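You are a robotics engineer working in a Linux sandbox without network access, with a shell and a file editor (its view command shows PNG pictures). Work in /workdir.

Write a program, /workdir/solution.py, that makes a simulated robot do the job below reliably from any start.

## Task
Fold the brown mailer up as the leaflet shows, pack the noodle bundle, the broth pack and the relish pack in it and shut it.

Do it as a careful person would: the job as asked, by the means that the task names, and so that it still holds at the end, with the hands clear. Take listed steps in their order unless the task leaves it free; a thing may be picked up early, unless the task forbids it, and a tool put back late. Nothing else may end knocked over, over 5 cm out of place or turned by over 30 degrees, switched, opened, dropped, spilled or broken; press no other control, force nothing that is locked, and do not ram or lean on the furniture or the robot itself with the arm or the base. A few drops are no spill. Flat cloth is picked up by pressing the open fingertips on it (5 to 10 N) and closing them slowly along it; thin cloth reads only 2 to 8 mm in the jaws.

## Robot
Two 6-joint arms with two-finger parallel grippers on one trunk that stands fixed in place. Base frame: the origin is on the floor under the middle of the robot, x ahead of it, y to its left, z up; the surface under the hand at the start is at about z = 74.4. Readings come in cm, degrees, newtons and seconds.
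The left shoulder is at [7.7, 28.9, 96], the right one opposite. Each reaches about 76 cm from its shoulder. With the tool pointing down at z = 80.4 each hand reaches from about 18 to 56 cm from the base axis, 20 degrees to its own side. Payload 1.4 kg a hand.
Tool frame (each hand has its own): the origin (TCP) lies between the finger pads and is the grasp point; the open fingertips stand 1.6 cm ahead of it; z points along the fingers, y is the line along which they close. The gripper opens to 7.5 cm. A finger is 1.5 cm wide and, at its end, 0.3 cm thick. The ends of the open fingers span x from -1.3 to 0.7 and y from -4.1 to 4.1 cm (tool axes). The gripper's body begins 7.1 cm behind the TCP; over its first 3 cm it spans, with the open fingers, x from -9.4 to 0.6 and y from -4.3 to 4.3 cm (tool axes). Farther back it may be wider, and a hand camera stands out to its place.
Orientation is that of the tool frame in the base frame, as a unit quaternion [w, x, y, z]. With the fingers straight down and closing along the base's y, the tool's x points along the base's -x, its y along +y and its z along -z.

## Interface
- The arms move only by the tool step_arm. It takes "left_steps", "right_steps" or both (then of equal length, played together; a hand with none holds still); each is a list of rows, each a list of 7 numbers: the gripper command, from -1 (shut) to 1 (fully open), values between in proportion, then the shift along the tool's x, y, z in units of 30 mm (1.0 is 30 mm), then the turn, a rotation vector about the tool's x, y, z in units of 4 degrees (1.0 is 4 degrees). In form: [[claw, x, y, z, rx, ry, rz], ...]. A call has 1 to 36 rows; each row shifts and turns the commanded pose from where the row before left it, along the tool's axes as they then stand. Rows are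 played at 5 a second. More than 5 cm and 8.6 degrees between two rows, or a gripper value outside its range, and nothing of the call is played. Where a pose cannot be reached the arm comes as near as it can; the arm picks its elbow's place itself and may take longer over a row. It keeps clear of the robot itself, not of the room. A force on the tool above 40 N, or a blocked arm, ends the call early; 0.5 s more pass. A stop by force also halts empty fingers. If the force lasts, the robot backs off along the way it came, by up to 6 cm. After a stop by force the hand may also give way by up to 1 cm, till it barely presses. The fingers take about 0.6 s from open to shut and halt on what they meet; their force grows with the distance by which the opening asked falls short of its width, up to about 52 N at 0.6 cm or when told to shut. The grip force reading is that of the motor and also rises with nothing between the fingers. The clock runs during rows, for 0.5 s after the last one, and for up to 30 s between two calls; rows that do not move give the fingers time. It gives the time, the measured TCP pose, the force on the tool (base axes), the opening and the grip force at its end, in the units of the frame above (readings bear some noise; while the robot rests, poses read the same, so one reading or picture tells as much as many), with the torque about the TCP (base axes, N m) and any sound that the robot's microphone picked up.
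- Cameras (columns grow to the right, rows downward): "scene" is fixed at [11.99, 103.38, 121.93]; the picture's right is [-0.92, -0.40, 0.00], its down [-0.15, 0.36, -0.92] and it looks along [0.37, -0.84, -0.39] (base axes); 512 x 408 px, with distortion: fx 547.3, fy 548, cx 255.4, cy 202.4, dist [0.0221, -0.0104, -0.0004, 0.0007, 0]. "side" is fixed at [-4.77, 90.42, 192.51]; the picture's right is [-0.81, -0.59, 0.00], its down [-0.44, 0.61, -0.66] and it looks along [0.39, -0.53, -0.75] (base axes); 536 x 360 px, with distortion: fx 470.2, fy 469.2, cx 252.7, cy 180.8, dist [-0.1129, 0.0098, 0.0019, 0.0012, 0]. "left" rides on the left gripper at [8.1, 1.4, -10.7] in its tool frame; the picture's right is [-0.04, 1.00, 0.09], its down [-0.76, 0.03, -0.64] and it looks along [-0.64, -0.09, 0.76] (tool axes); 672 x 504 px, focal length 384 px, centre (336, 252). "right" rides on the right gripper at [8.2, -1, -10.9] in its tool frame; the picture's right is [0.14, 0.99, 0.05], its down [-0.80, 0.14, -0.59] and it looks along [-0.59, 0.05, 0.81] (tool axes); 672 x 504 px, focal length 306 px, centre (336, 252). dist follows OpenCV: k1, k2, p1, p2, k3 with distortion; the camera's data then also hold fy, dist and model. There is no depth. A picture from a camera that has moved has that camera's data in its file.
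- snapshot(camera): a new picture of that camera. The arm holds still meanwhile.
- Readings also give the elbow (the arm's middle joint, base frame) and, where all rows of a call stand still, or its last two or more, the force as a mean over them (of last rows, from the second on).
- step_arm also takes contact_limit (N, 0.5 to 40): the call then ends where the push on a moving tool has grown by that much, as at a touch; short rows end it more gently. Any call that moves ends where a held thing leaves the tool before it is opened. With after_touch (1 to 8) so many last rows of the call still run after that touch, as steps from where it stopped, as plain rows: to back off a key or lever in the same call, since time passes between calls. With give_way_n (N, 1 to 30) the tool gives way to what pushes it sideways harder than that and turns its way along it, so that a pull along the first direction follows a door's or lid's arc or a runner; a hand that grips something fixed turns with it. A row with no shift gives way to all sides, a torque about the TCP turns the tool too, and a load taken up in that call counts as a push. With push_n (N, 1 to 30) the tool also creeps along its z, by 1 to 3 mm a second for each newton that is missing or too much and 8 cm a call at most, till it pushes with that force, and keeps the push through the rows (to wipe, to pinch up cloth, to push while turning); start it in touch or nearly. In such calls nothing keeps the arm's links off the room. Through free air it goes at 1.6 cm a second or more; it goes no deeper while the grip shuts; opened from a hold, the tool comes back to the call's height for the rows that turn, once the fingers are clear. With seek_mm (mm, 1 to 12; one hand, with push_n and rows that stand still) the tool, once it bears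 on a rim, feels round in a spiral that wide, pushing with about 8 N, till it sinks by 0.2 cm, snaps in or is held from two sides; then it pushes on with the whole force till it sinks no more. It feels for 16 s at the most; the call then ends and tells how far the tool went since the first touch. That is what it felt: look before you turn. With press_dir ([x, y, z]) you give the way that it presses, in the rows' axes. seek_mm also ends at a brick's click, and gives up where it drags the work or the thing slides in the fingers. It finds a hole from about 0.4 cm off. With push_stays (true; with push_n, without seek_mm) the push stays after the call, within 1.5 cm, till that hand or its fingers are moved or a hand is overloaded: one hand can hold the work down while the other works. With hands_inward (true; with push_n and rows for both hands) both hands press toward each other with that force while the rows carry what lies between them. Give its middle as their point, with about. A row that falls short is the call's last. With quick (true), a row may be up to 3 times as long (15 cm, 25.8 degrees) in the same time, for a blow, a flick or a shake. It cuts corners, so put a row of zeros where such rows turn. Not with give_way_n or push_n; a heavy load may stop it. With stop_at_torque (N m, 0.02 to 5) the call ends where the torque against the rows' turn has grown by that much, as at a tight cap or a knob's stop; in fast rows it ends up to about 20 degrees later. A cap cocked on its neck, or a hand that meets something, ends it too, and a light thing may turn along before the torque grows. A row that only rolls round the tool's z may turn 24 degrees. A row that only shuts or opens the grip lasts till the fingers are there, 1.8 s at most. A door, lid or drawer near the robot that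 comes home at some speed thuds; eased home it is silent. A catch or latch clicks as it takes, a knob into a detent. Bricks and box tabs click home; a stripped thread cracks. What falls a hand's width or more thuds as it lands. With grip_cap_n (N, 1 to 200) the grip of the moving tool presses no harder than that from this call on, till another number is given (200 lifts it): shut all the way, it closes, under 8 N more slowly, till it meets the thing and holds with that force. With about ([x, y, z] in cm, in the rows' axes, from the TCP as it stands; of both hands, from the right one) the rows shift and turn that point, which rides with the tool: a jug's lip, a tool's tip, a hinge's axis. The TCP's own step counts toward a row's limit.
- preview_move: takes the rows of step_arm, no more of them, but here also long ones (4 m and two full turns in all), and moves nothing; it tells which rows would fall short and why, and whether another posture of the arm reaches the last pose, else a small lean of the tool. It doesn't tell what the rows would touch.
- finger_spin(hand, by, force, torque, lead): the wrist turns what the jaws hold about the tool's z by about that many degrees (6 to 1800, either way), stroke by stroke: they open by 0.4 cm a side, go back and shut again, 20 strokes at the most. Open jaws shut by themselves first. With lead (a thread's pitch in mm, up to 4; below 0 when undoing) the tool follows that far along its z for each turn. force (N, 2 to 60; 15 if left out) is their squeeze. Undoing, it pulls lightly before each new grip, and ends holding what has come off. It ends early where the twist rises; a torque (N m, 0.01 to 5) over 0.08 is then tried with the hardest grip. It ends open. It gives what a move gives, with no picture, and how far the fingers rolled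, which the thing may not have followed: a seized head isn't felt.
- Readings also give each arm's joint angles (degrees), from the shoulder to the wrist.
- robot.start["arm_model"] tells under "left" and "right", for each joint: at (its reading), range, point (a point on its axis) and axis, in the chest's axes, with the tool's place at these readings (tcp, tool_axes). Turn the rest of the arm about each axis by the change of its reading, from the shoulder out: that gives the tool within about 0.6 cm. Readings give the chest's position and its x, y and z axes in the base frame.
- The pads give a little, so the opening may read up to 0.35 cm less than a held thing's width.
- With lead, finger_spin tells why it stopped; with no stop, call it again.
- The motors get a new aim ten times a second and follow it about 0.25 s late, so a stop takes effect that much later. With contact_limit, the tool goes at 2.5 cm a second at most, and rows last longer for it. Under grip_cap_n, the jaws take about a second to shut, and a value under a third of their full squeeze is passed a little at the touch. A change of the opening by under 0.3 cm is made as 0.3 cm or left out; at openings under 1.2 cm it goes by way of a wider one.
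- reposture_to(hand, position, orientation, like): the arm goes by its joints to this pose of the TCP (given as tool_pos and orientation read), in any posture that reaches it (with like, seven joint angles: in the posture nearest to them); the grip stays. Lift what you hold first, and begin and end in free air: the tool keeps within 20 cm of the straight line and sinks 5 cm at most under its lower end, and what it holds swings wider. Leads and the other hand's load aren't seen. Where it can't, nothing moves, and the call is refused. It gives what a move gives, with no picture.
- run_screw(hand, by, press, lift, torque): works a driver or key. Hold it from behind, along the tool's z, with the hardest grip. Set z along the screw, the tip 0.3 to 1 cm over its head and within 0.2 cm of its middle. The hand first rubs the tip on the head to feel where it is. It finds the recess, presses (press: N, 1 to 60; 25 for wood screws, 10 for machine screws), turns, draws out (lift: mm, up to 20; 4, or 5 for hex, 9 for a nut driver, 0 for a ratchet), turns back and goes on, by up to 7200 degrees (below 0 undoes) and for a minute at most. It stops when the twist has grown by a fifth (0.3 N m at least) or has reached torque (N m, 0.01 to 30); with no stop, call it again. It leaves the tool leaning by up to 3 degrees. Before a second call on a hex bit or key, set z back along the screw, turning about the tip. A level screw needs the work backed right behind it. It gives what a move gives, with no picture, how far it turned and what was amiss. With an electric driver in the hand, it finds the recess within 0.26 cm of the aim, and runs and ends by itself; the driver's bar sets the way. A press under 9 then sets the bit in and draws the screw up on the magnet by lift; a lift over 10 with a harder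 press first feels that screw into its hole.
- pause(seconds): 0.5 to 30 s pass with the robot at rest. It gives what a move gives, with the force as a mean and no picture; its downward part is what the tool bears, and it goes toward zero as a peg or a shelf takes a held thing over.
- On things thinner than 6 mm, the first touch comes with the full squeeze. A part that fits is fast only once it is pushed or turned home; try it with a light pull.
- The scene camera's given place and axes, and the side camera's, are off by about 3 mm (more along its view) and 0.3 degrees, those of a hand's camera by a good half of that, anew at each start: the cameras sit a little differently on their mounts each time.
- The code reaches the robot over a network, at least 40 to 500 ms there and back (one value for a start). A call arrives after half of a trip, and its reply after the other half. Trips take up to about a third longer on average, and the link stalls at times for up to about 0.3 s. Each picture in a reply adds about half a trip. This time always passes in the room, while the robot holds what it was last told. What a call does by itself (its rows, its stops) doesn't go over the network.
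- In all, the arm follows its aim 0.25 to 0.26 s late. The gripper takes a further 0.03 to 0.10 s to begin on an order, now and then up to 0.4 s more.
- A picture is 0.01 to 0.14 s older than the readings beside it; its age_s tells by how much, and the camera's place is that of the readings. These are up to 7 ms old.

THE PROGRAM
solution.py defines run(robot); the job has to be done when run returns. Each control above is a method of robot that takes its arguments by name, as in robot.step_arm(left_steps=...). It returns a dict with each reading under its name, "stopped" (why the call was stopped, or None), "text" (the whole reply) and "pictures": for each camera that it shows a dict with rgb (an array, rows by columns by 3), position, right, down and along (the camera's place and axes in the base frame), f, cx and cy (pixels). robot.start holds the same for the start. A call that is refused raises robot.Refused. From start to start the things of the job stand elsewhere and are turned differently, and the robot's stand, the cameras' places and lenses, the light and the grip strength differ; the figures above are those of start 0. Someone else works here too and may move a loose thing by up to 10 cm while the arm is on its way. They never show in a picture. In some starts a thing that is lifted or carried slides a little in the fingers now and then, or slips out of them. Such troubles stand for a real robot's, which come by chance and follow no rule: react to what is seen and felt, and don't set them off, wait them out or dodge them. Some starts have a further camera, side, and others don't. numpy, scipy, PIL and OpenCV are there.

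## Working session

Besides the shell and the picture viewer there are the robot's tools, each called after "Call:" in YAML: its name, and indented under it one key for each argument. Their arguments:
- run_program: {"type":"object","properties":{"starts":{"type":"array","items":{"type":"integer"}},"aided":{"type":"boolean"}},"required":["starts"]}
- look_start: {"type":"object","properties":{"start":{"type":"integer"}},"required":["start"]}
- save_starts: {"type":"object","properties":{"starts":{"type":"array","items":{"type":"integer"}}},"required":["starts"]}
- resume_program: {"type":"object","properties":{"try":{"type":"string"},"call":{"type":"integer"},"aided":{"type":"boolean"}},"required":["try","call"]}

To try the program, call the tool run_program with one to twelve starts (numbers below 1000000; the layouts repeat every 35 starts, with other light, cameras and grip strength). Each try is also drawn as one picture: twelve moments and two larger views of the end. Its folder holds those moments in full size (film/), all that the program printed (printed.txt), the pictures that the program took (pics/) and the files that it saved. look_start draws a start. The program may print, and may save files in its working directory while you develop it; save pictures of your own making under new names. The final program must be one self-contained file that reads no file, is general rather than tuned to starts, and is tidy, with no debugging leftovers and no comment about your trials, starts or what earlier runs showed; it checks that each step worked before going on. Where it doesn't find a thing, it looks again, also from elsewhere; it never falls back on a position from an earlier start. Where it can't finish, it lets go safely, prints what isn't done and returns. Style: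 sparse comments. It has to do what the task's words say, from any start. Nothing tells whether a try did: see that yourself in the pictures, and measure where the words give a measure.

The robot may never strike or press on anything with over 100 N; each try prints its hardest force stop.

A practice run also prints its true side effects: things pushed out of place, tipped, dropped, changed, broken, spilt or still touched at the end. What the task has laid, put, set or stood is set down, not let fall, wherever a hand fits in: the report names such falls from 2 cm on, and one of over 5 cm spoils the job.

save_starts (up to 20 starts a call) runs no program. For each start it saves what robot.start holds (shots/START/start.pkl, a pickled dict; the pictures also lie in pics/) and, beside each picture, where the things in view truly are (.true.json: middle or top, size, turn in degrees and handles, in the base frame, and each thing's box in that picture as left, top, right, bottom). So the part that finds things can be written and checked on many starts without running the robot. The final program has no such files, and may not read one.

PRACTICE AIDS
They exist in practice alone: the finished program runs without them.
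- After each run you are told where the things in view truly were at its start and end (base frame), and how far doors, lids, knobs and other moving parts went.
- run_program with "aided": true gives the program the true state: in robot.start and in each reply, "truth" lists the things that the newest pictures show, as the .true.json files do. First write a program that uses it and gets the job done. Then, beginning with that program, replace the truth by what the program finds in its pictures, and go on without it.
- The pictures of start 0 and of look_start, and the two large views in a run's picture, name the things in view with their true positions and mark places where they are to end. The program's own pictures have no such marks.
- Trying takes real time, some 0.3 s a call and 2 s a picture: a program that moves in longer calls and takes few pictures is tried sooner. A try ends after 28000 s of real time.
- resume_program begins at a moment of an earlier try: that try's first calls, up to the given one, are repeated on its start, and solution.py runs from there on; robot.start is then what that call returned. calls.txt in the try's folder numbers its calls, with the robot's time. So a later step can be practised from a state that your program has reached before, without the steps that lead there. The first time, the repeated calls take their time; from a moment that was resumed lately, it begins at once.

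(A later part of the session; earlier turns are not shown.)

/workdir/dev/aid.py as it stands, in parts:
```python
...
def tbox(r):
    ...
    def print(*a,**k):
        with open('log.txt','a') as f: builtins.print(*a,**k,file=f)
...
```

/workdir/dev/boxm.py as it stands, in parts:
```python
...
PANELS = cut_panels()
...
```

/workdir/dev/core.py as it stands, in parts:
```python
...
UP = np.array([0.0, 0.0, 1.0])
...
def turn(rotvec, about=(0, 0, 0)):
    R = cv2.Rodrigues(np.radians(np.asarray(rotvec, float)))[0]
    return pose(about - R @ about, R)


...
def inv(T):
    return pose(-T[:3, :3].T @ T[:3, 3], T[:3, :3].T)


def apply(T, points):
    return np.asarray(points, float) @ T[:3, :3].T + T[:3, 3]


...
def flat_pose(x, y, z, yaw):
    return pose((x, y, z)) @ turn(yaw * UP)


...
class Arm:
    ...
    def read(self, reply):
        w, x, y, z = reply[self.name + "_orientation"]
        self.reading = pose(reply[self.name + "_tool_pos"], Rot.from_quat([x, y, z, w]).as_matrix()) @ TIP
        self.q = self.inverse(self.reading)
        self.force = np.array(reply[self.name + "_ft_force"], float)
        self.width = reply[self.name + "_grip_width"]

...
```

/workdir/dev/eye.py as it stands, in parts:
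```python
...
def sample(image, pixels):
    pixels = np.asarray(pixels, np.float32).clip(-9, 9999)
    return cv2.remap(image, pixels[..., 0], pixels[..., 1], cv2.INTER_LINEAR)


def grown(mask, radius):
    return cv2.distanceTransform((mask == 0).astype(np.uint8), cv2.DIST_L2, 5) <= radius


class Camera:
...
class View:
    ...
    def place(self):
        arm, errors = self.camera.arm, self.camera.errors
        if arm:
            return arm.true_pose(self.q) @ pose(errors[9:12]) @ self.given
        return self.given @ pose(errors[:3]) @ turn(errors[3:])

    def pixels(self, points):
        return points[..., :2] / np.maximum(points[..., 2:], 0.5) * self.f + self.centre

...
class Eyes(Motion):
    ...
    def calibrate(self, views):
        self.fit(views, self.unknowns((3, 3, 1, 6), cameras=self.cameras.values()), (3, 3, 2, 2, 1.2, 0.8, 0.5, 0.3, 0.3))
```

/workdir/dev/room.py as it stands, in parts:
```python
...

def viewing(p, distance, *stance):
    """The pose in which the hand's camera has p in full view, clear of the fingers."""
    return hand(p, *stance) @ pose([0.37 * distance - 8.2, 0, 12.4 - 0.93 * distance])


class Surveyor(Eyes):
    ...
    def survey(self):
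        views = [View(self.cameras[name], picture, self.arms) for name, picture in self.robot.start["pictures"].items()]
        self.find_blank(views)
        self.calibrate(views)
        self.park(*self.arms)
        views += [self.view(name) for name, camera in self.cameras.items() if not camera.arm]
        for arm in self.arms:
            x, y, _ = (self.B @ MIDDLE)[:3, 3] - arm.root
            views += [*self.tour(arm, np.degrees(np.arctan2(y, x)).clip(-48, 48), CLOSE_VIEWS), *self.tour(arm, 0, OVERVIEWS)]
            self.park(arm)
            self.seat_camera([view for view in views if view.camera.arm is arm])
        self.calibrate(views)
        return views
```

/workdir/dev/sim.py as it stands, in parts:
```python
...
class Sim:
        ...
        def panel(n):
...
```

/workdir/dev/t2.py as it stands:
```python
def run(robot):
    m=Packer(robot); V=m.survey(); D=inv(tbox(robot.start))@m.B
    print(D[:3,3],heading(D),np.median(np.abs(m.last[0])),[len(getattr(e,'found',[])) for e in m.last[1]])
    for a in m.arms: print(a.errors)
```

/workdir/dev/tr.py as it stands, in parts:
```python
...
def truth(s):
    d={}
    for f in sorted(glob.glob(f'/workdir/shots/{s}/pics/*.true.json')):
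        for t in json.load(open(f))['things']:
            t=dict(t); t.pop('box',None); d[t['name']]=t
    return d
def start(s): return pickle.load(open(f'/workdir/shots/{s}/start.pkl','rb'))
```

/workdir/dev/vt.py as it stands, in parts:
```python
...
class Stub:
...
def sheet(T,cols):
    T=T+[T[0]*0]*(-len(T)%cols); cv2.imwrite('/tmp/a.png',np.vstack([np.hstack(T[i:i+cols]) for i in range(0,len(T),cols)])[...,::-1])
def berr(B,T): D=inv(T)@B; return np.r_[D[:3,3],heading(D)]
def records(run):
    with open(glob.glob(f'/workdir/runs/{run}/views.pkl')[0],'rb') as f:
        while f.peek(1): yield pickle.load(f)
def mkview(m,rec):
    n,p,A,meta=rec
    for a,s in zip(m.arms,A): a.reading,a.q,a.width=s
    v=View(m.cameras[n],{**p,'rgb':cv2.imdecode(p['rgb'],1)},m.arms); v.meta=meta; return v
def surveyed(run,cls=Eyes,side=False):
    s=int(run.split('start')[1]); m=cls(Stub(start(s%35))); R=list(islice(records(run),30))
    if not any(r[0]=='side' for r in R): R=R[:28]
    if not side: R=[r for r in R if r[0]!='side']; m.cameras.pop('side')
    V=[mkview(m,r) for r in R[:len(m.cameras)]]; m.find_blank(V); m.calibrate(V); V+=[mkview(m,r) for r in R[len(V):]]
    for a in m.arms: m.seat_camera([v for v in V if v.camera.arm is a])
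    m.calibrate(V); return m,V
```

```bash
cd /workdir/dev; cat lid.py; echo ------; cat aid.py; echo -----; cat t1.py; echo ----; cat t2.py; echo ----; cat vt.py; echo ---; cat x.py; echo; cat d.sh; cat cfg.txt; cat last.sh; cat py; cat tr.py
```

```text
# ---------------------------------------------------------------- packing and shutting

PACKS = "noodle", "broth", "relish"
PACK_HEIGHT, GRIP_HEIGHT = 1.6, 0.45


class Packer(Folder):
    def grasps(self, P):
        """(ease, arm, pitch, pose) of the ways to take a pack, the best first."""
        found = []
        for arm, back, pitch, roll in product(self.arms, (0, 180), (-20, -10, -30, 0, -40, -48), (0, -9, 9)):
            T = hand(P[:3, 3] + (GRIP_HEIGHT + abs(roll) / 25) * UP, heading(P) + back, pitch, roll)
            margin = min(arm.margin(T), arm.margin(pose(9 * UP) @ T))
            found.append((min(margin, 10 + margin / 10) - abs(roll) / 2 - abs(pitch + 20) / 8 + arm.side * P[1, 3] / 3, arm, pitch, T))
        return sorted(found, key=lambda grasp: -grasp[0])

    def pick(self, name):
        _, arm, pitch, T = self.grasps(self.packs[name])[0]
        self.hop(arm, pose(2.2 * UP) @ T, 7.5)
        self.settle(arm, pose(2.2 * UP) @ T, 0.2, 2)
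        self.move(arm, pose(-2.2 * UP) @ arm.aim, speed=1)
        self.settle(arm, T, 0.15, 2)
        self.grip(arm, 0, 6)
        note(self, 'picked', arm)
        self.move(arm, pose(9 * UP) @ T)
        return arm, pitch

    def pack(self, name):
        arm, pitch = self.pick(name)
        z = CARD + PACKS.index(name) * PACK_HEIGHT + GRIP_HEIGHT

        def over(z, x=0.0, y=0.0, roll=-11):
            return self.spot(arm, [x, y, z], 180, pitch, roll)

        self.swing(arm, over(10, -20, -5, -14))
        self.move(arm, over(10, -3, -4, -14), over(8), over(z + 1.2))
        self.settle(arm, over(z + 1.2), 0.25, 1)
        self.move(arm, pose(-1.5 * UP) @ arm.aim, speed=0.7)
        note(self, 'down', arm)
        self.release(arm, arm.width + 0.8)
        self.move(arm, over(z + 1), over(8), over(10, -3, -4, -14), over(10, -20, -5, -14))
        self.look('packed')

    def by_wing(self, arm, x, y=0.0, finger=0.0, force=None, s=4.7):
        lid = panel_frames(np.eye(4), {"back": 90, "lid": self.folds["lid"]})["lid"]
        return self.spot(arm, apply(lid, [-x, LID_Y + s, y]), 180, np.interp(x, [9, 14], [-68, -58]), 0, finger, force)

    def take_lid(self, arm):
        self.move(arm, self.by_wing(arm, 17, s=7.5), self.by_wing(arm, 7.4, s=7.5), opening=4)
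        self.grip(arm, 0)
        self.move(arm, self.by_wing(arm, 7.4, force=-6 * UP, s=7.5))
        self.look('held')

    def fold_wing(self, arm):
        """The front finger pushes the wing round; then the jaws clamp it flat against the lid."""
        holder = self.other(arm)
        held = holder.aim

        def pressing(a):
            x, y = around(WING_X, min(a, 135), 3.8, np.interp(a, [20, 90], [0.5, 0.1]))
            y = min(y, np.interp(a, [135, 180], [y, 0.3]) if a > 135 else y)
            opening = max(0, y + np.interp(a, [-20, 40, 100, 135], [1.3, 2, 2, 0.3]))
            force = np.interp(a, [0, 100, 140, 180], [0, 4, 4, 1]) * np.array([sin(a), -cos(min(a, 100)), 0])
            T = self.by_wing(arm, x, y, -opening / 2, force)
            brace = holder.loaded(held, -0.7 * self.B[:3, :3] @ (force * [arm.side, 1, 1]))
            return (arm.joints_for(T), opening), (holder.joints_for(brace), 0)

        self.move(arm, self.by_wing(arm, 17, -1.8), arm.true_pose(pressing(-20)[0][0]), opening=0)
        for part in (-20, 45), (45, 95), (95, 135), (135, 180):
            self.play(dict(zip((arm, holder), zip(*map(pressing, np.linspace(*part, 8))))))
            note(self, 'pressing', arm)
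        self.grip(arm, 0)
        self.move(arm, self.by_wing(arm, 6.8, force=-6 * UP))
        note(self, 'clamped', arm)
        self.leave_lid(holder)

    def leave_lid(self, arm):
        self.release(arm, 3)
        self.move(arm, self.by_wing(arm, 9, 1), self.by_wing(arm, 17), opening=5)
        self.look('left')

    def on_tuck(self, x, lid, tuck, r):
        """The point on the outside of the tuck flap, or of the lid if r is negative, that far from their crease."""
        frame = panel_frames(np.eye(4), {"back": 90, "lid": lid, "tuck": tuck})["tuck" if r > 0 else "lid"]
        return apply(frame, [x, TUCK_Y + r, 0])

    def fold_tuck(self, arm):
        """Bends the flap over in the jaws; the other hand presses it on and grips it together with the lid."""
        taker = self.other(arm)

        def holding(a, lid=0, r=3.3, down=0):
            return self.spot(arm, self.on_tuck(-6, lid, a - lid, r), 180, -42, -min(a, 78), CARD / 2, -down * UP)

        def pressing(tuck, down, opening=6.2, roll=0):
            T = self.spot(taker, self.on_tuck(-2, -2, tuck, 3.9), 180, -42, roll, -opening / 2, -down * UP)
            return taker.joints_for(T), opening

        self.swing(arm, self.spot(arm, [-15, -2, 26], 180, -42), 4)
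        self.move(arm, holding(0, r=7.3), holding(0))
        self.grip(arm, 0)
        self.move(arm, *[holding(a, -7, down=9) for a in np.linspace(0, 78, 13)])
        self.look('bent')
        self.swing(taker, self.spot(taker, [-15, 0, 24], 180, -42), 6.2)
        self.move(taker, pose(3 * UP) @ taker.true_pose(pressing(78, 0)[0]))
        self.stages(taker, pressing, (74, 0), (88, 6))
        self.release(arm, 3)
        self.move(arm, holding(82, r=9), self.spot(arm, [-18, -2, 19], 180, -45, -35))
        note(self, 'left', taker)
        self.stages(taker, pressing, (88, 6, 6.2, 0), (114, 8, 6.2, 6), (114, 7, 3.2, 6), grip_cap_n=5)
        self.grip(taker, taker.width, 10)
        note(self, 'astride', taker)

    def lower_lid(self, arm):
        """Swings the lid down till the flap's edge is behind the front wall; the other hand presses it home."""
        presser, hinge = self.other(arm), np.array([0, HALF_Y, HEIGHT + CARD / 2])
        _, y, z = self.where(arm, arm.width / 2) - hinge
        first, radius, held = np.degrees(np.arctan2(CARD / 2 - y, z)), np.hypot(y, z), inv(self.B) @ arm.now

        def swung(lid):
            force = self.B[:3, :3] @ apply(turn([lid, 0, 0]), [0, -np.interp(lid, [30, 66], [0.5, 2.5]), np.interp(lid, [30, 55], [-6, -4])])
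            return arm.loaded(self.B @ turn([lid - first, 0, 0], hinge) @ held, force)

        def pressing(lid, down=0):
            return self.spot(presser, self.on_tuck(-5, lid, 0, -5.5) + 0.4 * UP, 180, -42, force=-down * UP)

        for part in (first, 25), (25, 50), (50, 60), (60, 68):
            self.move(arm, *map(swung, np.linspace(*part, 7)))
            note(self, 'lid', arm)
        _, y, z = self.where(arm, arm.width / 2) - hinge
        self.B = self.B @ pose([0, y + np.sqrt(max(0, radius ** 2 - z ** 2)), 0])
        self.hop(presser, pressing(50), 0, 17)
        self.move(presser, pressing(62), pressing(70, 4), speed=1)
        note(self, 'pressing', presser)
        self.grip(arm, arm.width + 1.2)
        self.move(arm, arm.now, self.B @ pose([-arm.side * 2, -2, 1.5]) @ inv(self.B) @ arm.now,
                  self.spot(arm, [-16, -8, 14], 180, -42, -30))
        note(self, 'gone', presser)
        self.move(presser, pressing(80, 7), pressing(92, 16), speed=1)
        note(self, 'home', presser)
        self.rise(presser, 6)
        self.look('shut')

    def wings(self, arm):
        other = self.other(arm)
        self.take_lid(arm)
        self.fold_wing(other)
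        self.fold_wing(arm)
        self.leave_lid(arm)

    def shut(self, arm):
        self.wings(arm)
        self.tuck_in(arm)

    def tuck_in(self, arm):
        self.fold_tuck(arm)
        self.lower_lid(self.other(arm))
------

import pickle, sys, os
sys.path.insert(0,'/workdir/dev')
np.set_printoptions(precision=2,suppress=True,linewidth=200)
SHORT={'front wall':'F','back wall':'B','left front ear':'LFe','right front ear':'RFe','left back ear':'LBe','right back ear':'RBe','left outer wall':'Lo','left wall top':'Lt','left inner wall':'Li','right outer wall':'Ro','right wall top':'Rt','right inner wall':'Ri','lid':'lid','tuck flap':'tuck','left lid wing':'Lw','right lid wing':'Rw'}
def tdict(r): return {t['name']:t for t in r.get('truth',[])}
def tangles(r):
    d=tdict(r); A={v:d['brown mailer '+k]['now'] for k,v in SHORT.items() if 'brown mailer '+k in d}
    for k in ('left back ear','right back ear'):
        if 'B' not in A and 'brown mailer '+k in d and 'brown mailer' in d and d['brown mailer']['tilt']<2:
            a=np.array(d['brown mailer '+k]['axis']); a=a*np.sign(a[2]); y=d['brown mailer']['yaw']; A['B']=np.degrees(np.arctan2(a[2],a[1]*cos(y)-a[0]*sin(y)))
    return A
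def tbox(r):
    d=tdict(r); m=d['brown mailer']; yaw=m['yaw']; c=np.array(m['centre'],float)
    A=[0j];B=[complex(*c[:2])]
    for k,v in {'left outer wall':-10.33,'right outer wall':10.33,'front wall':-5.9j,'back wall':5.93j}.items():
        if 'brown mailer '+k in d: A.append(v);B.append(complex(*d['brown mailer '+k]['pivot'][:2]))
    A=np.array(A);B=np.array(B)
    if len(A)>3:
        yaw+=np.clip(wrap(np.degrees(np.angle(((B-B.mean())*np.conj(A-A.mean())).sum()))-yaw),-.5,.5)
    if not m['tilt']: c[2]=(c[2]+sum(m['foot_top_z']))/3
    return flat_pose(c[0],c[1],c[2]-.15,yaw)
KNOWN=('clock','left_','right_','chest','left joints allow','right joints allow')
SAID={}
def note(m,tag,*arms,B=None):
    r=m.reply; s=f"{tag} t{r['clock']:.0f}"
    if 'truth' in r and 'brown mailer' in tdict(r):
        b=tdict(r)['brown mailer']; s+=f" box{b['centre']}{b['yaw']:.0f}/{b['tilt']} ".replace(', ',',')+' '.join(f'{k}{v:.0f}' for k,v in tangles(r).items() if abs(v-SAID.get(k,0))>=.8 and not SAID.update({k:v}))
        if B is None: B=m.B if b['tilt']>8 else tbox(r)
    for a in arms:
        s+=f" |{a.name[0]} {(inv(B)@a.now)[:3,3].round(1)} F{(B[:3,:3].T@a.force).round().astype(int)}"+(f" w{a.width:.2f}/{r[a.name+'_grasp_force']:.0f}" if a.width-a.opening>.1 else '')
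    extra=[l for l in r['text'].split('\n') if not l.startswith(KNOWN)]
    print(' '.join(s.split()),*sorted(m.__dict__.pop('touched',[])))
    if 'touch' in r: m.robot.shot(tag)
_take=Motion.take
def take(self,r):
    _take(self,r); self.touched=self.__dict__.get('touched',set())|set(r.get('touch',[]))
    extra=[l for l in r['text'].split('\n') if not l.startswith(KNOWN)]
    self.touched|={'!'+e.replace('ARMS CLOSE ','').split(' at ')[0].replace(' ','_') for e in extra if e[:4] in ('ARMS','PLAT')}; extra=[e for e in extra if e[:4] not in ('ARMS','PLAT')]
    if extra or r['stopped']: print('  !!',round(r['clock']),*extra)
    if 'sim' not in sys.modules and hasattr(self.left,'q_aim'):
        with open('state.pkl','ab') as f: pickle.dump((skey(r),{a.name:dict(q_aim=a.q_aim,opening=a.opening,errors=a.errors) for a in self.arms},{k:v for k,v in r.items() if k!='pictures'},getattr(self,'kept',None)),f)
Motion.take=take
def skey(r): return tuple(r['left_tool_pos'])+tuple(r['right_tool_pos'])+(r['clock'],)
def states(path):
    with open(path,'rb') as f:
        while f.peek(1): yield pickle.load(f)
def resume(robot,name,cls=Motion):
    m=cls(robot); k=np.array(skey(robot.start)); s=min(states(f'/workdir/runs/{name}/state.pkl'),key=lambda s:np.abs(k-s[0]).sum()); print('resumed',np.abs(k-s[0]).sum())
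    for a in m.arms: a.__dict__.update(s[1][a.name])
    m.kept=s[3]
    return m
def begin(robot,s=0,cls=Motion):
    m=cls(robot); C=pickle.load(open('/workdir/dev/cal.pkl','rb'))
    for a in m.arms: a.errors[:]=C[s,a.name]
    m.play({a:m.sweep(a,hand([32,30*a.side,90],180),0) for a in m.arms})
    return m
def easy(a,p):
    d=p-a.root; r=np.hypot(*d[:2]); return hand(p,np.degrees(np.arctan2(d[1],d[0]))+180,-np.clip((r-25)*1.2,0,45))
def twist(m,B2):
    B=tbox(m.reply); M=blend(B,B2,.5); P={a:apply(inv(M),apply(M,[0,1,0])+[0,11*a.side,0]) for a in m.arms}
    g=lambda a,B,z: easy(a,apply(B,P[a]+[0,0,z]))
    m.play({a:m.sweep(a,g(a,B,4),0) for a in m.arms})
    m.play({a:m.line(a,[g(a,B,.3),a.loaded(g(a,B,.3),-5*UP)],1) for a in m.arms})
    m.play({a:[(a.joints_for(a.loaded(g(a,blend(B,B2,t),.3),-5*UP)),0) for t in np.linspace(0,1,20)] for a in m.arms})
    m.play({a:m.line(a,[g(a,B2,4)],1) for a in m.arms}); note(m,'turned')
    m.play({a:m.sweep(a,hand([32,30*a.side,90],180),0) for a in m.arms})
if 'sim' not in sys.modules:
    import builtins
    def print(*a,**k):
        with open('log.txt','a') as f: builtins.print(*a,**k,file=f)
def _take_front(self,arm):
    self.swing(arm,pose(9*UP)@self.on_front(arm),4); self.move(arm,self.on_front(arm)); self.grip(arm,0)
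Folder.tf=_take_front

_init=View.__init__
def _vinit(self,camera,picture,arms):
    _init(self,camera,picture,arms)
    with open('views.pkl','ab') as f: pickle.dump((camera.name,{**picture,'rgb':cv2.imencode('.png',picture['rgb'])[1]},[(a.reading,a.q,a.width) for a in arms],dict(META)),f)
META={}
View.__init__=_vinit
-----
TN={'front':'front wall','back':'back wall','lid':'lid','tuck':'tuck flap'}
for s_ in ('left ','right '): TN.update({s_+'front ear':s_+'front ear',s_+'back ear':s_+'back ear',s_+'wing':s_+'lid wing',s_+'outer':s_+'outer wall',s_+'top':s_+'wall top',s_+'inner':s_+'inner wall'})
Folder.tw=lambda self,arm,*p: self.tow(arm,self.place(arm,*p))
def _look(self,tag='look'):
    self.B=tbox(self.reply); note(self,tag); d=tdict(self.reply)
    self.folds={**self.__dict__.get('folds',{'back':69}),**{n:d['brown mailer '+t]['now'] for n,t in TN.items() if 'brown mailer '+t in d}}; self.folds['back']=tangles(self.reply).get('B',self.folds['back'])
    self.packs={**self.__dict__.get('packs',{'noodle':flat_pose(28.2,-20.1,74.85,-70),'broth':flat_pose(52,48.5,74.85,17),'relish':flat_pose(38.9,-39.1,74.85,-151)}),**{n.split()[0]:flat_pose(*t['centre'][:2],t['centre'][2]-t['size'][2]/2,t['yaw']) for n,t in d.items() if n.split()[0] in PACKS}}
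    if tag=='packed': print('  ',*[f"{n} {(inv(self.B)@P)[:3,3].round(1)} {heading(inv(self.B)@P):.0f}" for n,P in self.packs.items()])
Folder.look=_look
def run(robot):
    cfg=open('/workdir/dev/cfg.txt').read().split('\n') if 'sim' not in sys.modules else ['7',os.environ['ST']]
    m=resume(robot,cfg[0],Packer) if '_' in cfg[0] else begin(robot,int(cfg[0]),Packer); m.look()
    try:
        for s in cfg[1].split(): eval('m.'+s+('' if ')' in s else '()'),{**globals(),**dict(m=m,L=m.left,R=m.right)})
    except Failed as e: print('FAILED',e)
----
def run(robot):
    m=Packer(robot); V=m.survey(); D=inv(tbox(robot.start))@m.B
    print(D[:3,3],heading(D),np.median(np.abs(m.last[0])),[len(getattr(e,'found',[])) for e in m.last[1]])
    for a in m.arms: print(a.errors)
----
exec(''.join(open(f'/workdir/dev/{f}.py').read() for f in ('core','boxm','eye')))
from tr import *
import time,sys
exec(open('/workdir/dev/aid.py').read().split("KNOWN=")[0])
class Stub:
    def __init__(s,st): s.start=st
def draw(m,views,w=448,cols=3,path='/tmp/a.png'):
    T=[]
    for v in views:
        im=(v.rgb*(.6+.4*v.clear[...,None])).clip(0,255).astype('u1'); fr=m.frames()
        cv2.drawContours(im,cv2.findContours(v.cover(v.outline(fr)[0],v.clear.shape),1,1)[0],-1,(0,255,0))
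        for p in getattr(v.edges(fr,.4),'found',[]): cv2.circle(im,tuple(p.round().astype(int)),1,(0,0,255),-1)
        T.append(cv2.resize(im,(w,w*3//4),interpolation=cv2.INTER_AREA))
    if not path: return T
    sheet(T,cols)
def sheet(T,cols):
    T=T+[T[0]*0]*(-len(T)%cols); cv2.imwrite('/tmp/a.png',np.vstack([np.hstack(T[i:i+cols]) for i in range(0,len(T),cols)])[...,::-1])
def berr(B,T): D=inv(T)@B; return np.r_[D[:3,3],heading(D)]
def records(run):
    with open(glob.glob(f'/workdir/runs/{run}/views.pkl')[0],'rb') as f:
        while f.peek(1): yield pickle.load(f)
def mkview(m,rec):
    n,p,A,meta=rec
    for a,s in zip(m.arms,A): a.reading,a.q,a.width=s
    v=View(m.cameras[n],{**p,'rgb':cv2.imdecode(p['rgb'],1)},m.arms); v.meta=meta; return v
def surveyed(run,cls=Eyes,side=False):
    s=int(run.split('start')[1]); m=cls(Stub(start(s%35))); R=list(islice(records(run),30))
    if not any(r[0]=='side' for r in R): R=R[:28]
    if not side: R=[r for r in R if r[0]!='side']; m.cameras.pop('side')
    V=[mkview(m,r) for r in R[:len(m.cameras)]]; m.find_blank(V); m.calibrate(V); V+=[mkview(m,r) for r in R[len(V):]]
    for a in m.arms: m.seat_camera([v for v in V if v.camera.arm is a])
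    m.calibrate(V); return m,V
---
def _x(self,arm):
    presser=self.other(arm)
    def pressing(lid, down=0):
        return self.spot(presser, self.on_tuck(-5, lid, 0, -5.5) + 0.4 * UP, 180, -42, force=-down * UP)
    print(gap(arm.now@inv(TIP),arm.aim@inv(TIP)))
    self.move(presser,pressing(70,7)); note(self,'p',presser,arm)
    self.move(arm, arm.now, self.B @ pose([-arm.side * 2, -2, 1.5]) @ inv(self.B) @ arm.now, self.spot(arm, [-16, -8, 14], 180, -42, -30))
    note(self, 'gone', presser); print(arm.q-arm.q_aim)
    self.move(presser, pressing(80, 7), pressing(92, 16), speed=1)
    note(self, 'home', presser)
    self.rise(presser, 6)
    self.look('shut')
Folder.x=_x

#!/bin/bash
# d.sh "stages" "extra Sim args"
./mk.sh core.py boxm.py eye.py room.py fold.py lid.py aid.py t1.py
ST="$1" python3 -c "
from sim import *
W=dict(front=87,back=87,lid=0); E={**W,**{s+e+' ear':86 for s in ('left ','right ') for e in ('front','back')}}; S={**E,**{s+e:(90,52) if ' ' not in e else 90 for s in ('left ','right ') for e in ('outer','top','inner','front ear','back ear')},'front':89,'back':(89,70)}
K={**{n:89.3 for n in E},'lid':0,**{s+e:a for s in ('left ','right ') for e,a in (('outer',89.6),('top',81),('inner',98))}}; IT={'noodle':((28.2,-20.1),(13.8,4.5,1.7),-70),'broth':((52,48.5),(11,4.8,1.6),17),'relish':((38.9,-39.1),(7,4.2,1.5),-151)}
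IN={n:((40,3,0,z),v[1],-91) for (n,v),z in zip(IT.items(),(.31,2.02,3.63))}
Sim.views=${VW:-[(-.5,-1,.7)]}
go(Sim(**{**dict(box=(37.5,10,74.4,-90),errors=cal(7)),**dict($2)}),sel=slice(${SL:-None}),cols=${CO:-5})" | cut -c1-${WD:-200} | sed -E 's/,7[345]\.[0-9]\]/]/'
048_start7
x(L) wait(25) look
#!/bin/bash
d=$(ls -d /workdir/runs/*start${1:-*} | tail -1); echo $d; sed -E 's/,7[345]\.[0-9]\]/]/' $d/log.txt
#!/bin/bash
cd /workdir/dev; PYTHONPATH=/workdir/dev:$PYTHONPATH python3 "$@"
import json,glob,pickle
def truth(s):
    d={}
    for f in sorted(glob.glob(f'/workdir/shots/{s}/pics/*.true.json')):
        for t in json.load(open(f))['things']:
            t=dict(t); t.pop('box',None); d[t['name']]=t
    return d
def start(s): return pickle.load(open(f'/workdir/shots/{s}/start.pkl','rb'))
```

```bash
cd /workdir/dev; cat > /tmp/o1.py <<'EOF'
from vt import *
import pickle
out=[]
for s in (7,32,18,10,28,33):
    t=time.time(); m,V=surveyed(f'051_start{s}'); print(s,time.time()-t,berr(m.B,tbox({'truth':list(truth(s).values())})))
    pickle.dump((m.B,{n:c.errors.copy() for n,c in m.cameras.items()},{n:(c.card,c.counter) for n,c in m.cameras.items()}),open(f'/tmp/sv{s}.pkl','wb'))
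    xs,ys=np.arange(90,0,-.3),np.arange(80,-80,-.3)
    G=np.dstack([*np.meshgrid(ys,xs)[::-1],np.full((len(xs),len(ys)),m.B[2,3]+.5)])
    S=[]
    for v in V:
        P=apply(inv(v.place()),G); px=v.pixels(P); w=(sample(v.clear,px)>.9)&(P[...,2]>3)
        im=sample(v.rgb,px); im[~w]=np.nan; S.append(im)
    im=np.nan_to_num(np.nanmedian(S,axis=0)); out.append(im.clip(0,255).astype('u1'))
sheet(out,3)
EOF
./py /tmp/o1.py 2>&1 | grep -v Warn
```

```text
  im=np.nan_to_num(np.nanmedian(S,axis=0)); out.append(im.clip(0,255).astype('u1'))
7 6.653199195861816 [ 0.13  0.02  0.51 -0.02]
32 6.273602724075317 [ 0.37 -0.26  0.28 -0.17]
18 6.3611533641815186 [ 0.52 -0.07 -0.06  0.05]
10 6.8318963050842285 [ 0.08 -0.08  0.04  0.12]
28 6.883861303329468 [ 0.47  0.06  0.32 -0.23]
33 7.150916337966919 [ 0.14 -0.39  0.43 -0.16]
```

View /tmp/a.png

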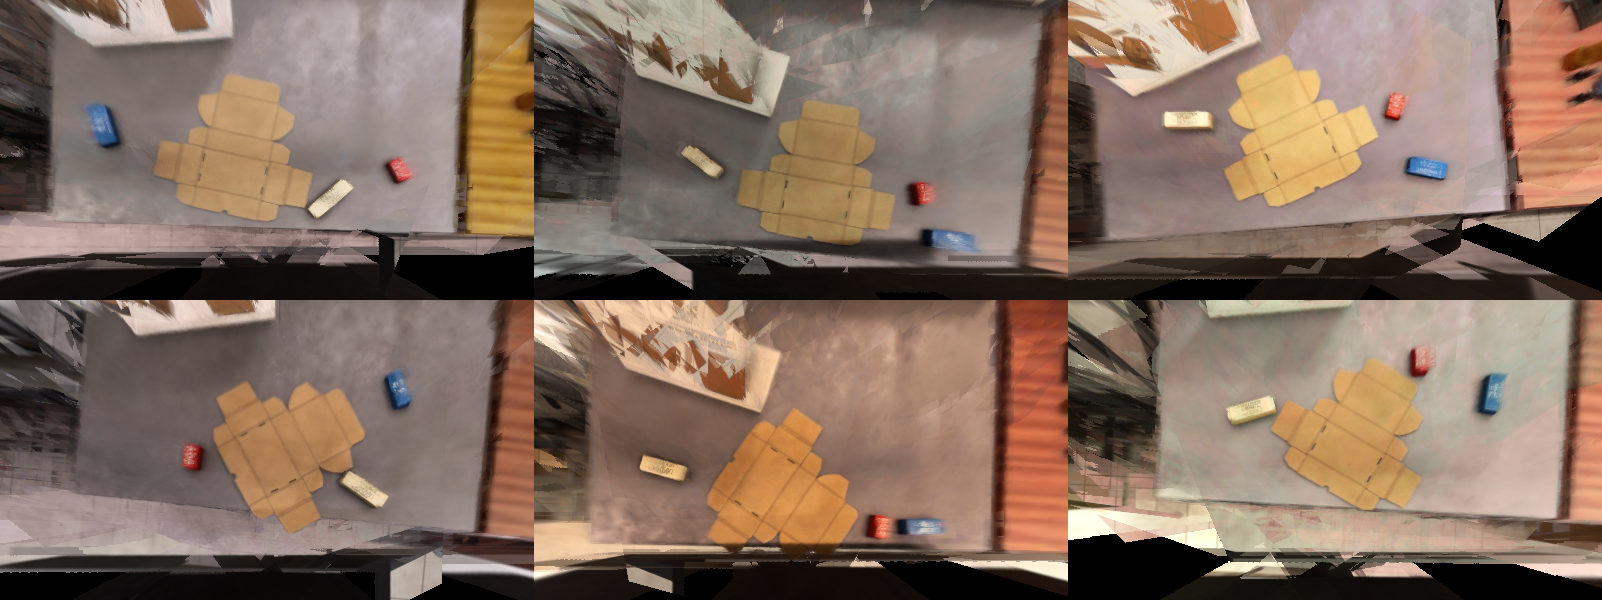

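```bash
cd /workdir/dev; cat >> vt.py <<'EOF'
def cached(run,cls=Eyes,side=False):
    import os
    p=f'/tmp/sv_{run}_{side}.pkl'
    if not os.path.exists(p):
        m,V=surveyed(run,cls,side); pickle.dump((m.B,{n:(c.errors.copy(),c.card,c.counter) for n,c in m.cameras.items()}),open(p,'wb')); return m,V
    s=int(run.split('start')[1]); m=cls(Stub(start(s%35))); m.B,C=pickle.load(open(p,'rb'))
    m.cameras={n:m.cameras.get(n) or Camera(n,None) for n in C}
    for n,c in m.cameras.items(): c.errors[:],c.card,c.counter=C[n]
    R=list(islice(records(run),30)); R=R if any(r[0]=='side' for r in R) else R[:28]
    return m,[mkview(m,r) for r in R if r[0] in C]
EOF
cat > /tmp/o2.py <<'EOF'
from vt import *
import warnings; warnings.simplefilter('ignore')
out=[]
for s in (7,32,18,10,28,33):
    m,V=cached(f'051_start{s}')
    xs,ys=np.arange(90,0,-.3),np.arange(80,-80,-.3)
    G=np.dstack([*np.meshgrid(ys,xs)[::-1],np.full((len(xs),len(ys)),m.B[2,3])])
    S=[]
    for v in V:
        P=apply(inv(v.place()),G); px=v.pixels(P); w=(sample(v.clear,px)>.9)&(P[...,2]>3)
        im=sample(np.log(v.rgb+10),px); im[~w]=np.nan
        S.append(np.dstack([cv2.Sobel(im,-1,*d,ksize=5)/128/.3 for d in ((0,1),(1,0))]))
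    g=np.nan_to_num(np.nanmedian(S,axis=0)); n=np.isfinite(np.array(S)[...,0]).sum(0)
    a=np.linalg.norm(g,axis=2)/3**.5
    out.append(np.dstack([a*2000,a*2000,a*2000+60*(n<2)]).clip(0,255).astype('u1'))
sheet(out,3)
EOF
./py /tmp/o2.py 2>&1 | grep -v Warn
```

```text
(no output)
```

View /tmp/a.png

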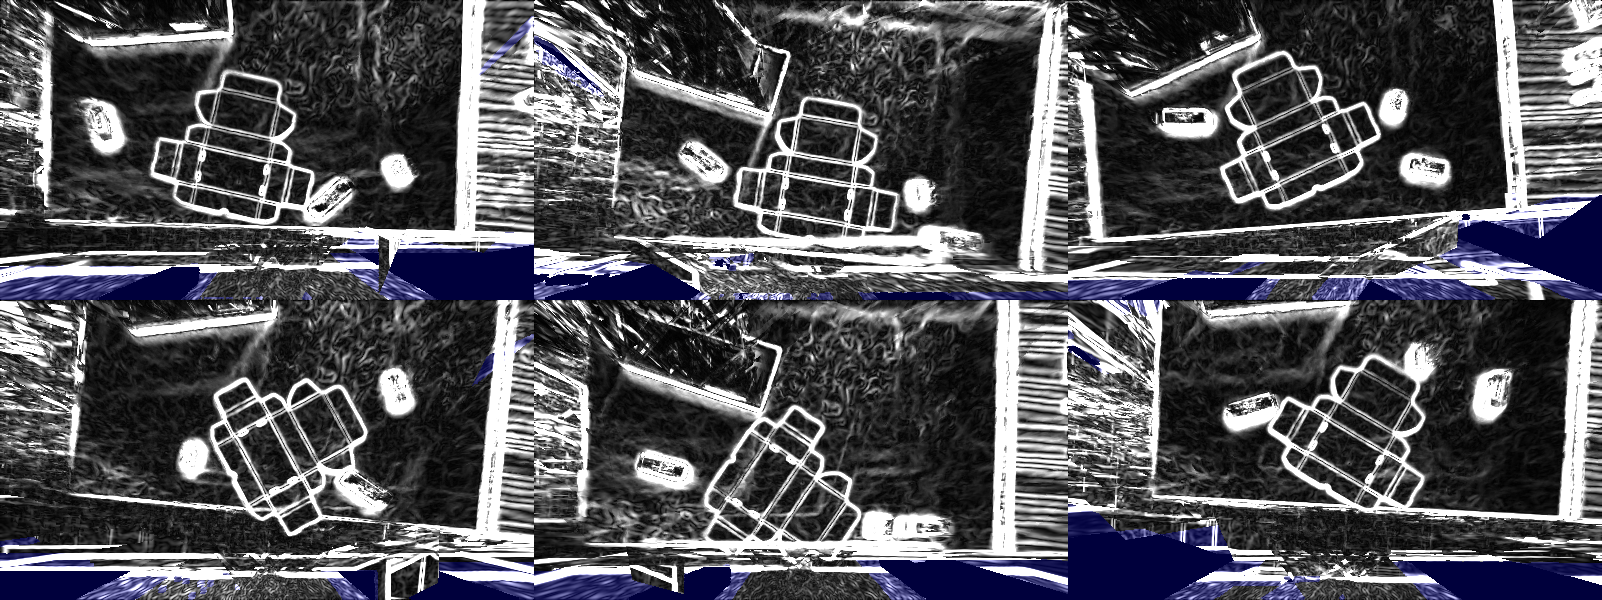

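```bash
cd /workdir/dev; python3 - <<'EOF'
s=open('room.py').read()
s=s.replace('''

def viewing(''','''
CELL = 0.4
GRID = np.dstack(np.meshgrid(np.arange(6, 90, CELL), np.arange(-80, 80, CELL), 0, indexing="ij"))
PACKS = {"noodle": (13, 4.3), "broth": (11, 4.8), "relish": (7, 4.2)}
PACK_HEIGHT = 1.6


def rectangle(length, width):
    return np.array([(-1, -1, 0), (1, -1, 0), (1, 1, 0), (-1, 1, 0)]) * (length / 2, width / 2, 0)


def cells(points):
    """(column, row) on the map."""
    return ((points - GRID[0, 0]) / CELL)[..., 1::-1]


def area(*polygons):
    mask = np.zeros(GRID.shape[:2], np.uint8)
    for polygon in polygons:
        cv2.fillPoly(mask, [np.round(cells(polygon)).astype(np.int32)], 1)
    return mask > 0


def distance_to(mask):
    return CELL * cv2.distanceTransform((~mask).astype(np.uint8), cv2.DIST_L2, 5).clip(0, 999)


def from_above(view, z):
    """The picture's log colours as they lie on the map at this height; nan where it shows nothing of it."""
    points = apply(inv(view.place()), GRID + z * UP)
    pixels, (red, blue) = view.pixels(points), view.camera.counter
    top = np.log(sample(view.rgb, pixels) + 5) - np.float32([red, 0, -blue])
    top[(sample(view.clear, pixels) < 0.9) | (points[..., 2] < 3)] = np.nan
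    return top


def likeness(top, name):
    red, yellow = np.moveaxis(-np.diff(top, axis=2), 2, 0)
    if name == "broth":
        return (red < -0.15) & (yellow < -0.12)
    if name == "relish":
        return (red > 0.25) & (yellow < 0.55 * red)
    plain, light = (abs(red) < 0.09) & (abs(yellow - 0.08) < 0.2), np.nan_to_num(top[..., 1])
    total, count = (cv2.blur(image * np.float32(plain), (65, 65)) for image in (light, 1))
    return plain & (light - total / (count + 1e-6) + 2 * np.minimum(yellow, 0.1) > 0.3) & (yellow > 0.02)


def stencil(length, width, yaw):
    u, v = np.moveaxis(np.mgrid[-26:27, -26:27].T.swapaxes(0, 1) * CELL @ turn(yaw * UP)[:2, :2], 2, 0)
    return np.float32(0.5 - np.maximum(abs(u) - length / 2, abs(v) - width / 2) / CELL).clip(0, 1)


def viewing(''',1)
s=s.replace('''        self.calibrate(views)
        return views''','''        self.calibrate(views)
        self.chart(views)
        return views

    def footprint(self, B):
        return area(*(apply(B, np.c_[panel[3], np.zeros(len(panel[3]))]) for panel in PANELS.values()))

    def find_pack(self, views, name, region):
        """The pack's pose if it lies on the counter in this region, else None."""
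        z, (length, width), votes, seen = self.B[2, 3], PACKS[name], 0, 1e-6
        for view in views:
            top = from_above(view, z + PACK_HEIGHT / 2)
            like = cv2.morphologyEx(np.float32(likeness(top, name)), cv2.MORPH_CLOSE, np.ones((3, 3)))
            rays = view.place()[:3, 3] - GRID - z * UP
            weight = np.isfinite(top[..., 0]) * (rays[..., 2] / np.linalg.norm(rays, axis=2)) ** 3
            votes, seen = votes + weight * (2 * like - 1), seen + weight
        votes, yaws, scores = np.float32(votes / seen), np.arange(0, 180, 5), []
        for yaw in yaws:
            inside, ring = stencil(length, width, yaw), stencil(length + 6, width + 6, yaw) - stencil(length + 3, width + 3, yaw)
            scores.append(cv2.filter2D(votes, -1, inside / inside.sum()) - 2 * cv2.filter2D(votes.clip(0), -1, ring / ring.sum()))
        scores = np.array(scores) * region
        _, row, column = np.unravel_index(scores.argmax(), scores.shape)
        self.last = scores.max(), votes
        if scores.max() < 0.15:
            return None
        weights = (scores - scores.max() + 0.08).clip(0) * (np.linalg.norm(GRID - GRID[row, column], axis=2) < 4)
        x, y, _ = np.tensordot(weights.sum(0), GRID, 2) / weights.sum()
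        return flat_pose(x, y, z, np.angle(weights.sum((1, 2)) @ np.exp(2j * np.radians(yaws)), deg=True) / 2)

    def chart(self, views):
        """Maps how far each place is from the counter's edges and from what stands on it. Only lines at its height
        coincide in all views."""
        slopes = np.ma.masked_invalid([np.dstack([cv2.Sobel(top, -1, *way, ksize=5) for way in ((0, 1), (1, 0))])
                                       for top in (from_above(view, self.B[2, 3]) for view in views)])
        contrast = np.linalg.norm(np.ma.median(slopes, axis=0).filled(0), axis=2)
        things, counter = grown(self.footprint(self.B), 2 / CELL), np.ones(GRID.shape[:2], bool)
        for (way, middle, length), slant in product([(180, 0, 80), (90, 55, 40), (270, 55, 40)], range(-15, 16)):
            depth, along, _ = np.moveaxis(apply(inv(flat_pose(middle or 42, 0, 0, way + slant)), GRID), 2, 0)
            use = (abs(along) < length / 2) & (depth > (40 if middle else 0)) & ~things
            rows = (depth[use] / CELL).astype(int)
            share = np.bincount(rows, contrast[use] > 6) / (np.bincount(rows) + 5)
            counter &= depth < CELL * np.argmax(np.r_[share, 1] > 0.7)
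        self.to_edge = distance_to(~counter)
        self.packs = {name: self.find_pack(views, name, counter & ~self.footprint(self.B)) for name in PACKS}
        things |= area(*(apply(P, rectangle(*np.add(PACKS[name], 9))) for name, P in self.packs.items() if P is not None))
        _, labels, sizes, _ = cv2.connectedComponentsWithStats(np.uint8((contrast > 20) & ~things & (self.to_edge > 4)))
        clutter = (labels > 0) & (sizes[labels, 4] > 8 / CELL ** 2)
        self.to_clutter = distance_to(np.maximum.accumulate(clutter, axis=0))
        self.last = contrast''')
open('room.py','w').write(s)
s=open('lid.py').read()
s=s.replace('''PACKS = "noodle", "broth", "relish"
PACK_HEIGHT, GRIP_HEIGHT = 1.6, 0.45''','GRIP_HEIGHT = 0.45').replace('PACKS.index(name)','list(PACKS).index(name)')
open('lid.py','w').write(s)
s=open('vt.py').read().replace("('core','boxm','eye')","('core','boxm','eye','room','fold','lid')").replace('cls=Eyes','cls=Packer')
open('vt.py','w').write(s)
EOF
cat > /tmp/o3.py <<'EOF'
from vt import *
out=[]
for s in (7,32,18,10,28,33):
    m,V=cached(f'051_start{s}'); t=time.time(); m.chart(V); T=truth(s); print(s,round(time.time()-t,1),end=' ')
    c=m.last; im=np.dstack([c*12+60*(m.to_edge==0),c*12,c*12+90*(m.to_clutter==0)]).clip(0,255).astype('u1')
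    for n,P in m.packs.items():
        t=[v for k,v in T.items() if k.startswith(n)][0]; m.find_pack(V,n,m.to_edge>0)
        e=berr(P,flat_pose(*t['centre'],t['yaw'])); print(n,e[:2],round((e[3]+90)%180-90),round(float(m.last[0]),2),end=' ')
        im[area(apply(P,rectangle(*PACKS[n]))),::2]=0
    print(); out.append(im[::-1,::-1].copy())
sheet(out,3)
EOF
./py /tmp/o3.py 2>&1 | grep -v Warn
```

```text
7 3.1 noodle [0.31 0.06] 1 0.88 broth [0.22 0.05] 0 0.95 relish [-0.02  0.01] 0 0.97 
32 3.4 noodle [-0.28 -0.26] -1 0.68 Traceback (most recent call last):
  File "/tmp/o3.py", line 8, in <module>
    e=berr(P,flat_pose(*t['centre'],t['yaw'])); print(n,e[:2],round((e[3]+90)%180-90),round(float(m.last[0]),2),end=' ')
  File "/workdir/dev/vt.py", line 18, in berr
    def berr(B,T): D=inv(T)@B; return np.r_[D[:3,3],heading(D)]
                     ~~~~~~^~
ValueError: matmul: Input operand 1 does not have enough dimensions (has 0, gufunc core with signature (n?,k),(k,m?)->(n?,m?) requires 1)
```

View /tmp/a.png

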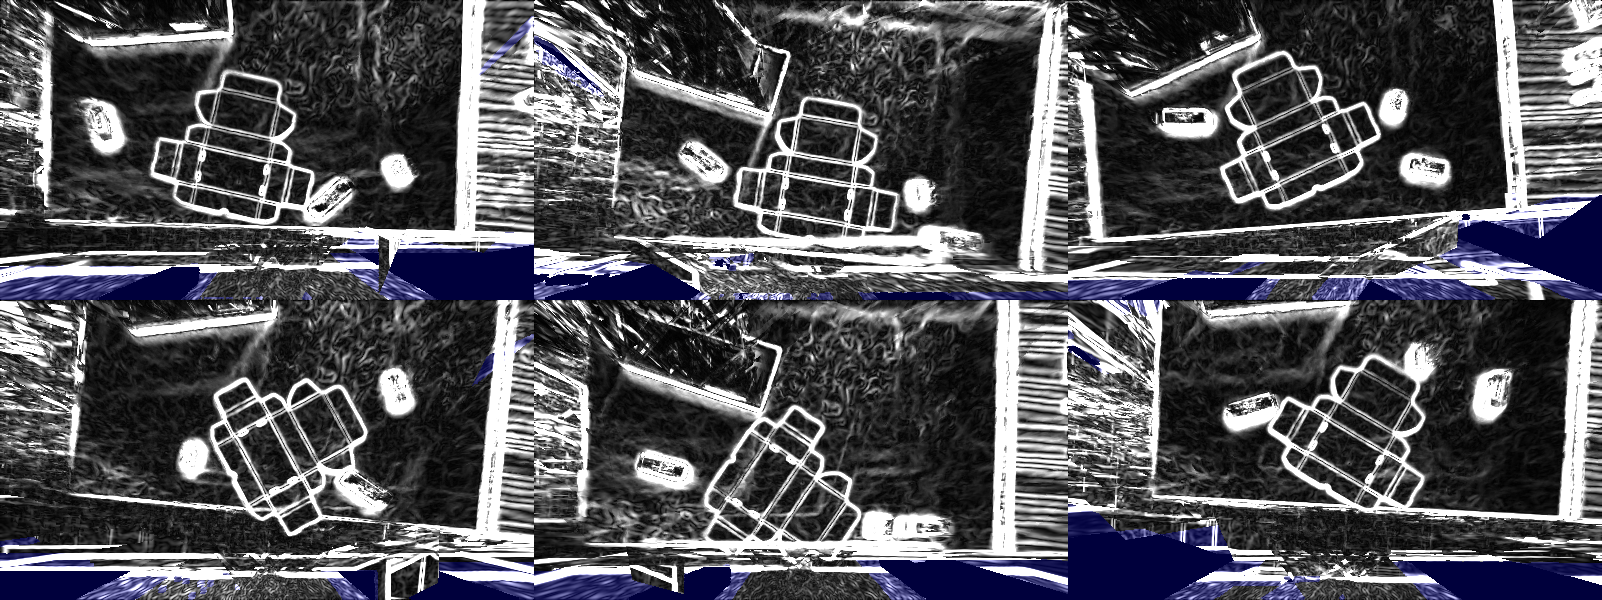

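```bash
cd /workdir/dev; sed -i 's/name, counter & ~self.footprint(self.B))/name, grown(counter, 5 \/ CELL))/' room.py; sed -i 's/m.find_pack(V,n,m.to_edge>0)/m.find_pack(V,n,grown(m.to_edge>0,12))/' /tmp/o3.py; ./py /tmp/o3.py 2>&1 | grep -v Warn
```

```text
7 3.3 noodle [0.31 0.06] 1 0.88 broth [0.22 0.05] 0 0.95 relish [-0.02  0.01] 0 0.97 
32 2.7 noodle [-0.28 -0.26] -1 0.68 Traceback (most recent call last):
  File "/tmp/o3.py", line 8, in <module>
    e=berr(P,flat_pose(*t['centre'],t['yaw'])); print(n,e[:2],round((e[3]+90)%180-90),round(float(m.last[0]),2),end=' ')
  File "/workdir/dev/vt.py", line 18, in berr
    def berr(B,T): D=inv(T)@B; return np.r_[D[:3,3],heading(D)]
                     ~~~~~~^~
ValueError: matmul: Input operand 1 does not have enough dimensions (has 0, gufunc core with signature (n?,k),(k,m?)->(n?,m?) requires 1)
```

```bash
cd /workdir/dev; sed -i 's/^        e=berr/        if P is None: print(n,"none",m.last[0],end=" "); continue\n        e=berr/' /tmp/o3.py; ./py /tmp/o3.py 2>&1 | grep -v Warn
```

```text
7 3.8 noodle [0.31 0.06] 1 0.88 broth [0.22 0.05] 0 0.95 relish [-0.02  0.01] 0 0.97 
32 3.1 noodle [-0.28 -0.26] -1 0.68 broth none -0.0 relish [-0.37 -0.31] 0 0.87 
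18 3.5 noodle [-10.38  11.77] 19 0.19 broth [0.47 0.29] 0 0.99 relish [0.02 0.38] -1 0.73 
10 3.1 noodle [-0.13 -0.14] 0 0.89 broth [ 0.13 -0.17] -1 0.73 relish [0.01 0.1 ] 0 0.93 
28 3.6 noodle [0.38 0.14] -1 0.73 broth [-0.15 -0.62] -1 0.63 relish [ 0.28 -0.41] -1 0.61 
33 3.2 noodle [-0.07  0.12] -1 0.8 broth [-0.53 -0.06] 0 0.9 relish [-0.45 48.1 ] -16 0.38 
```

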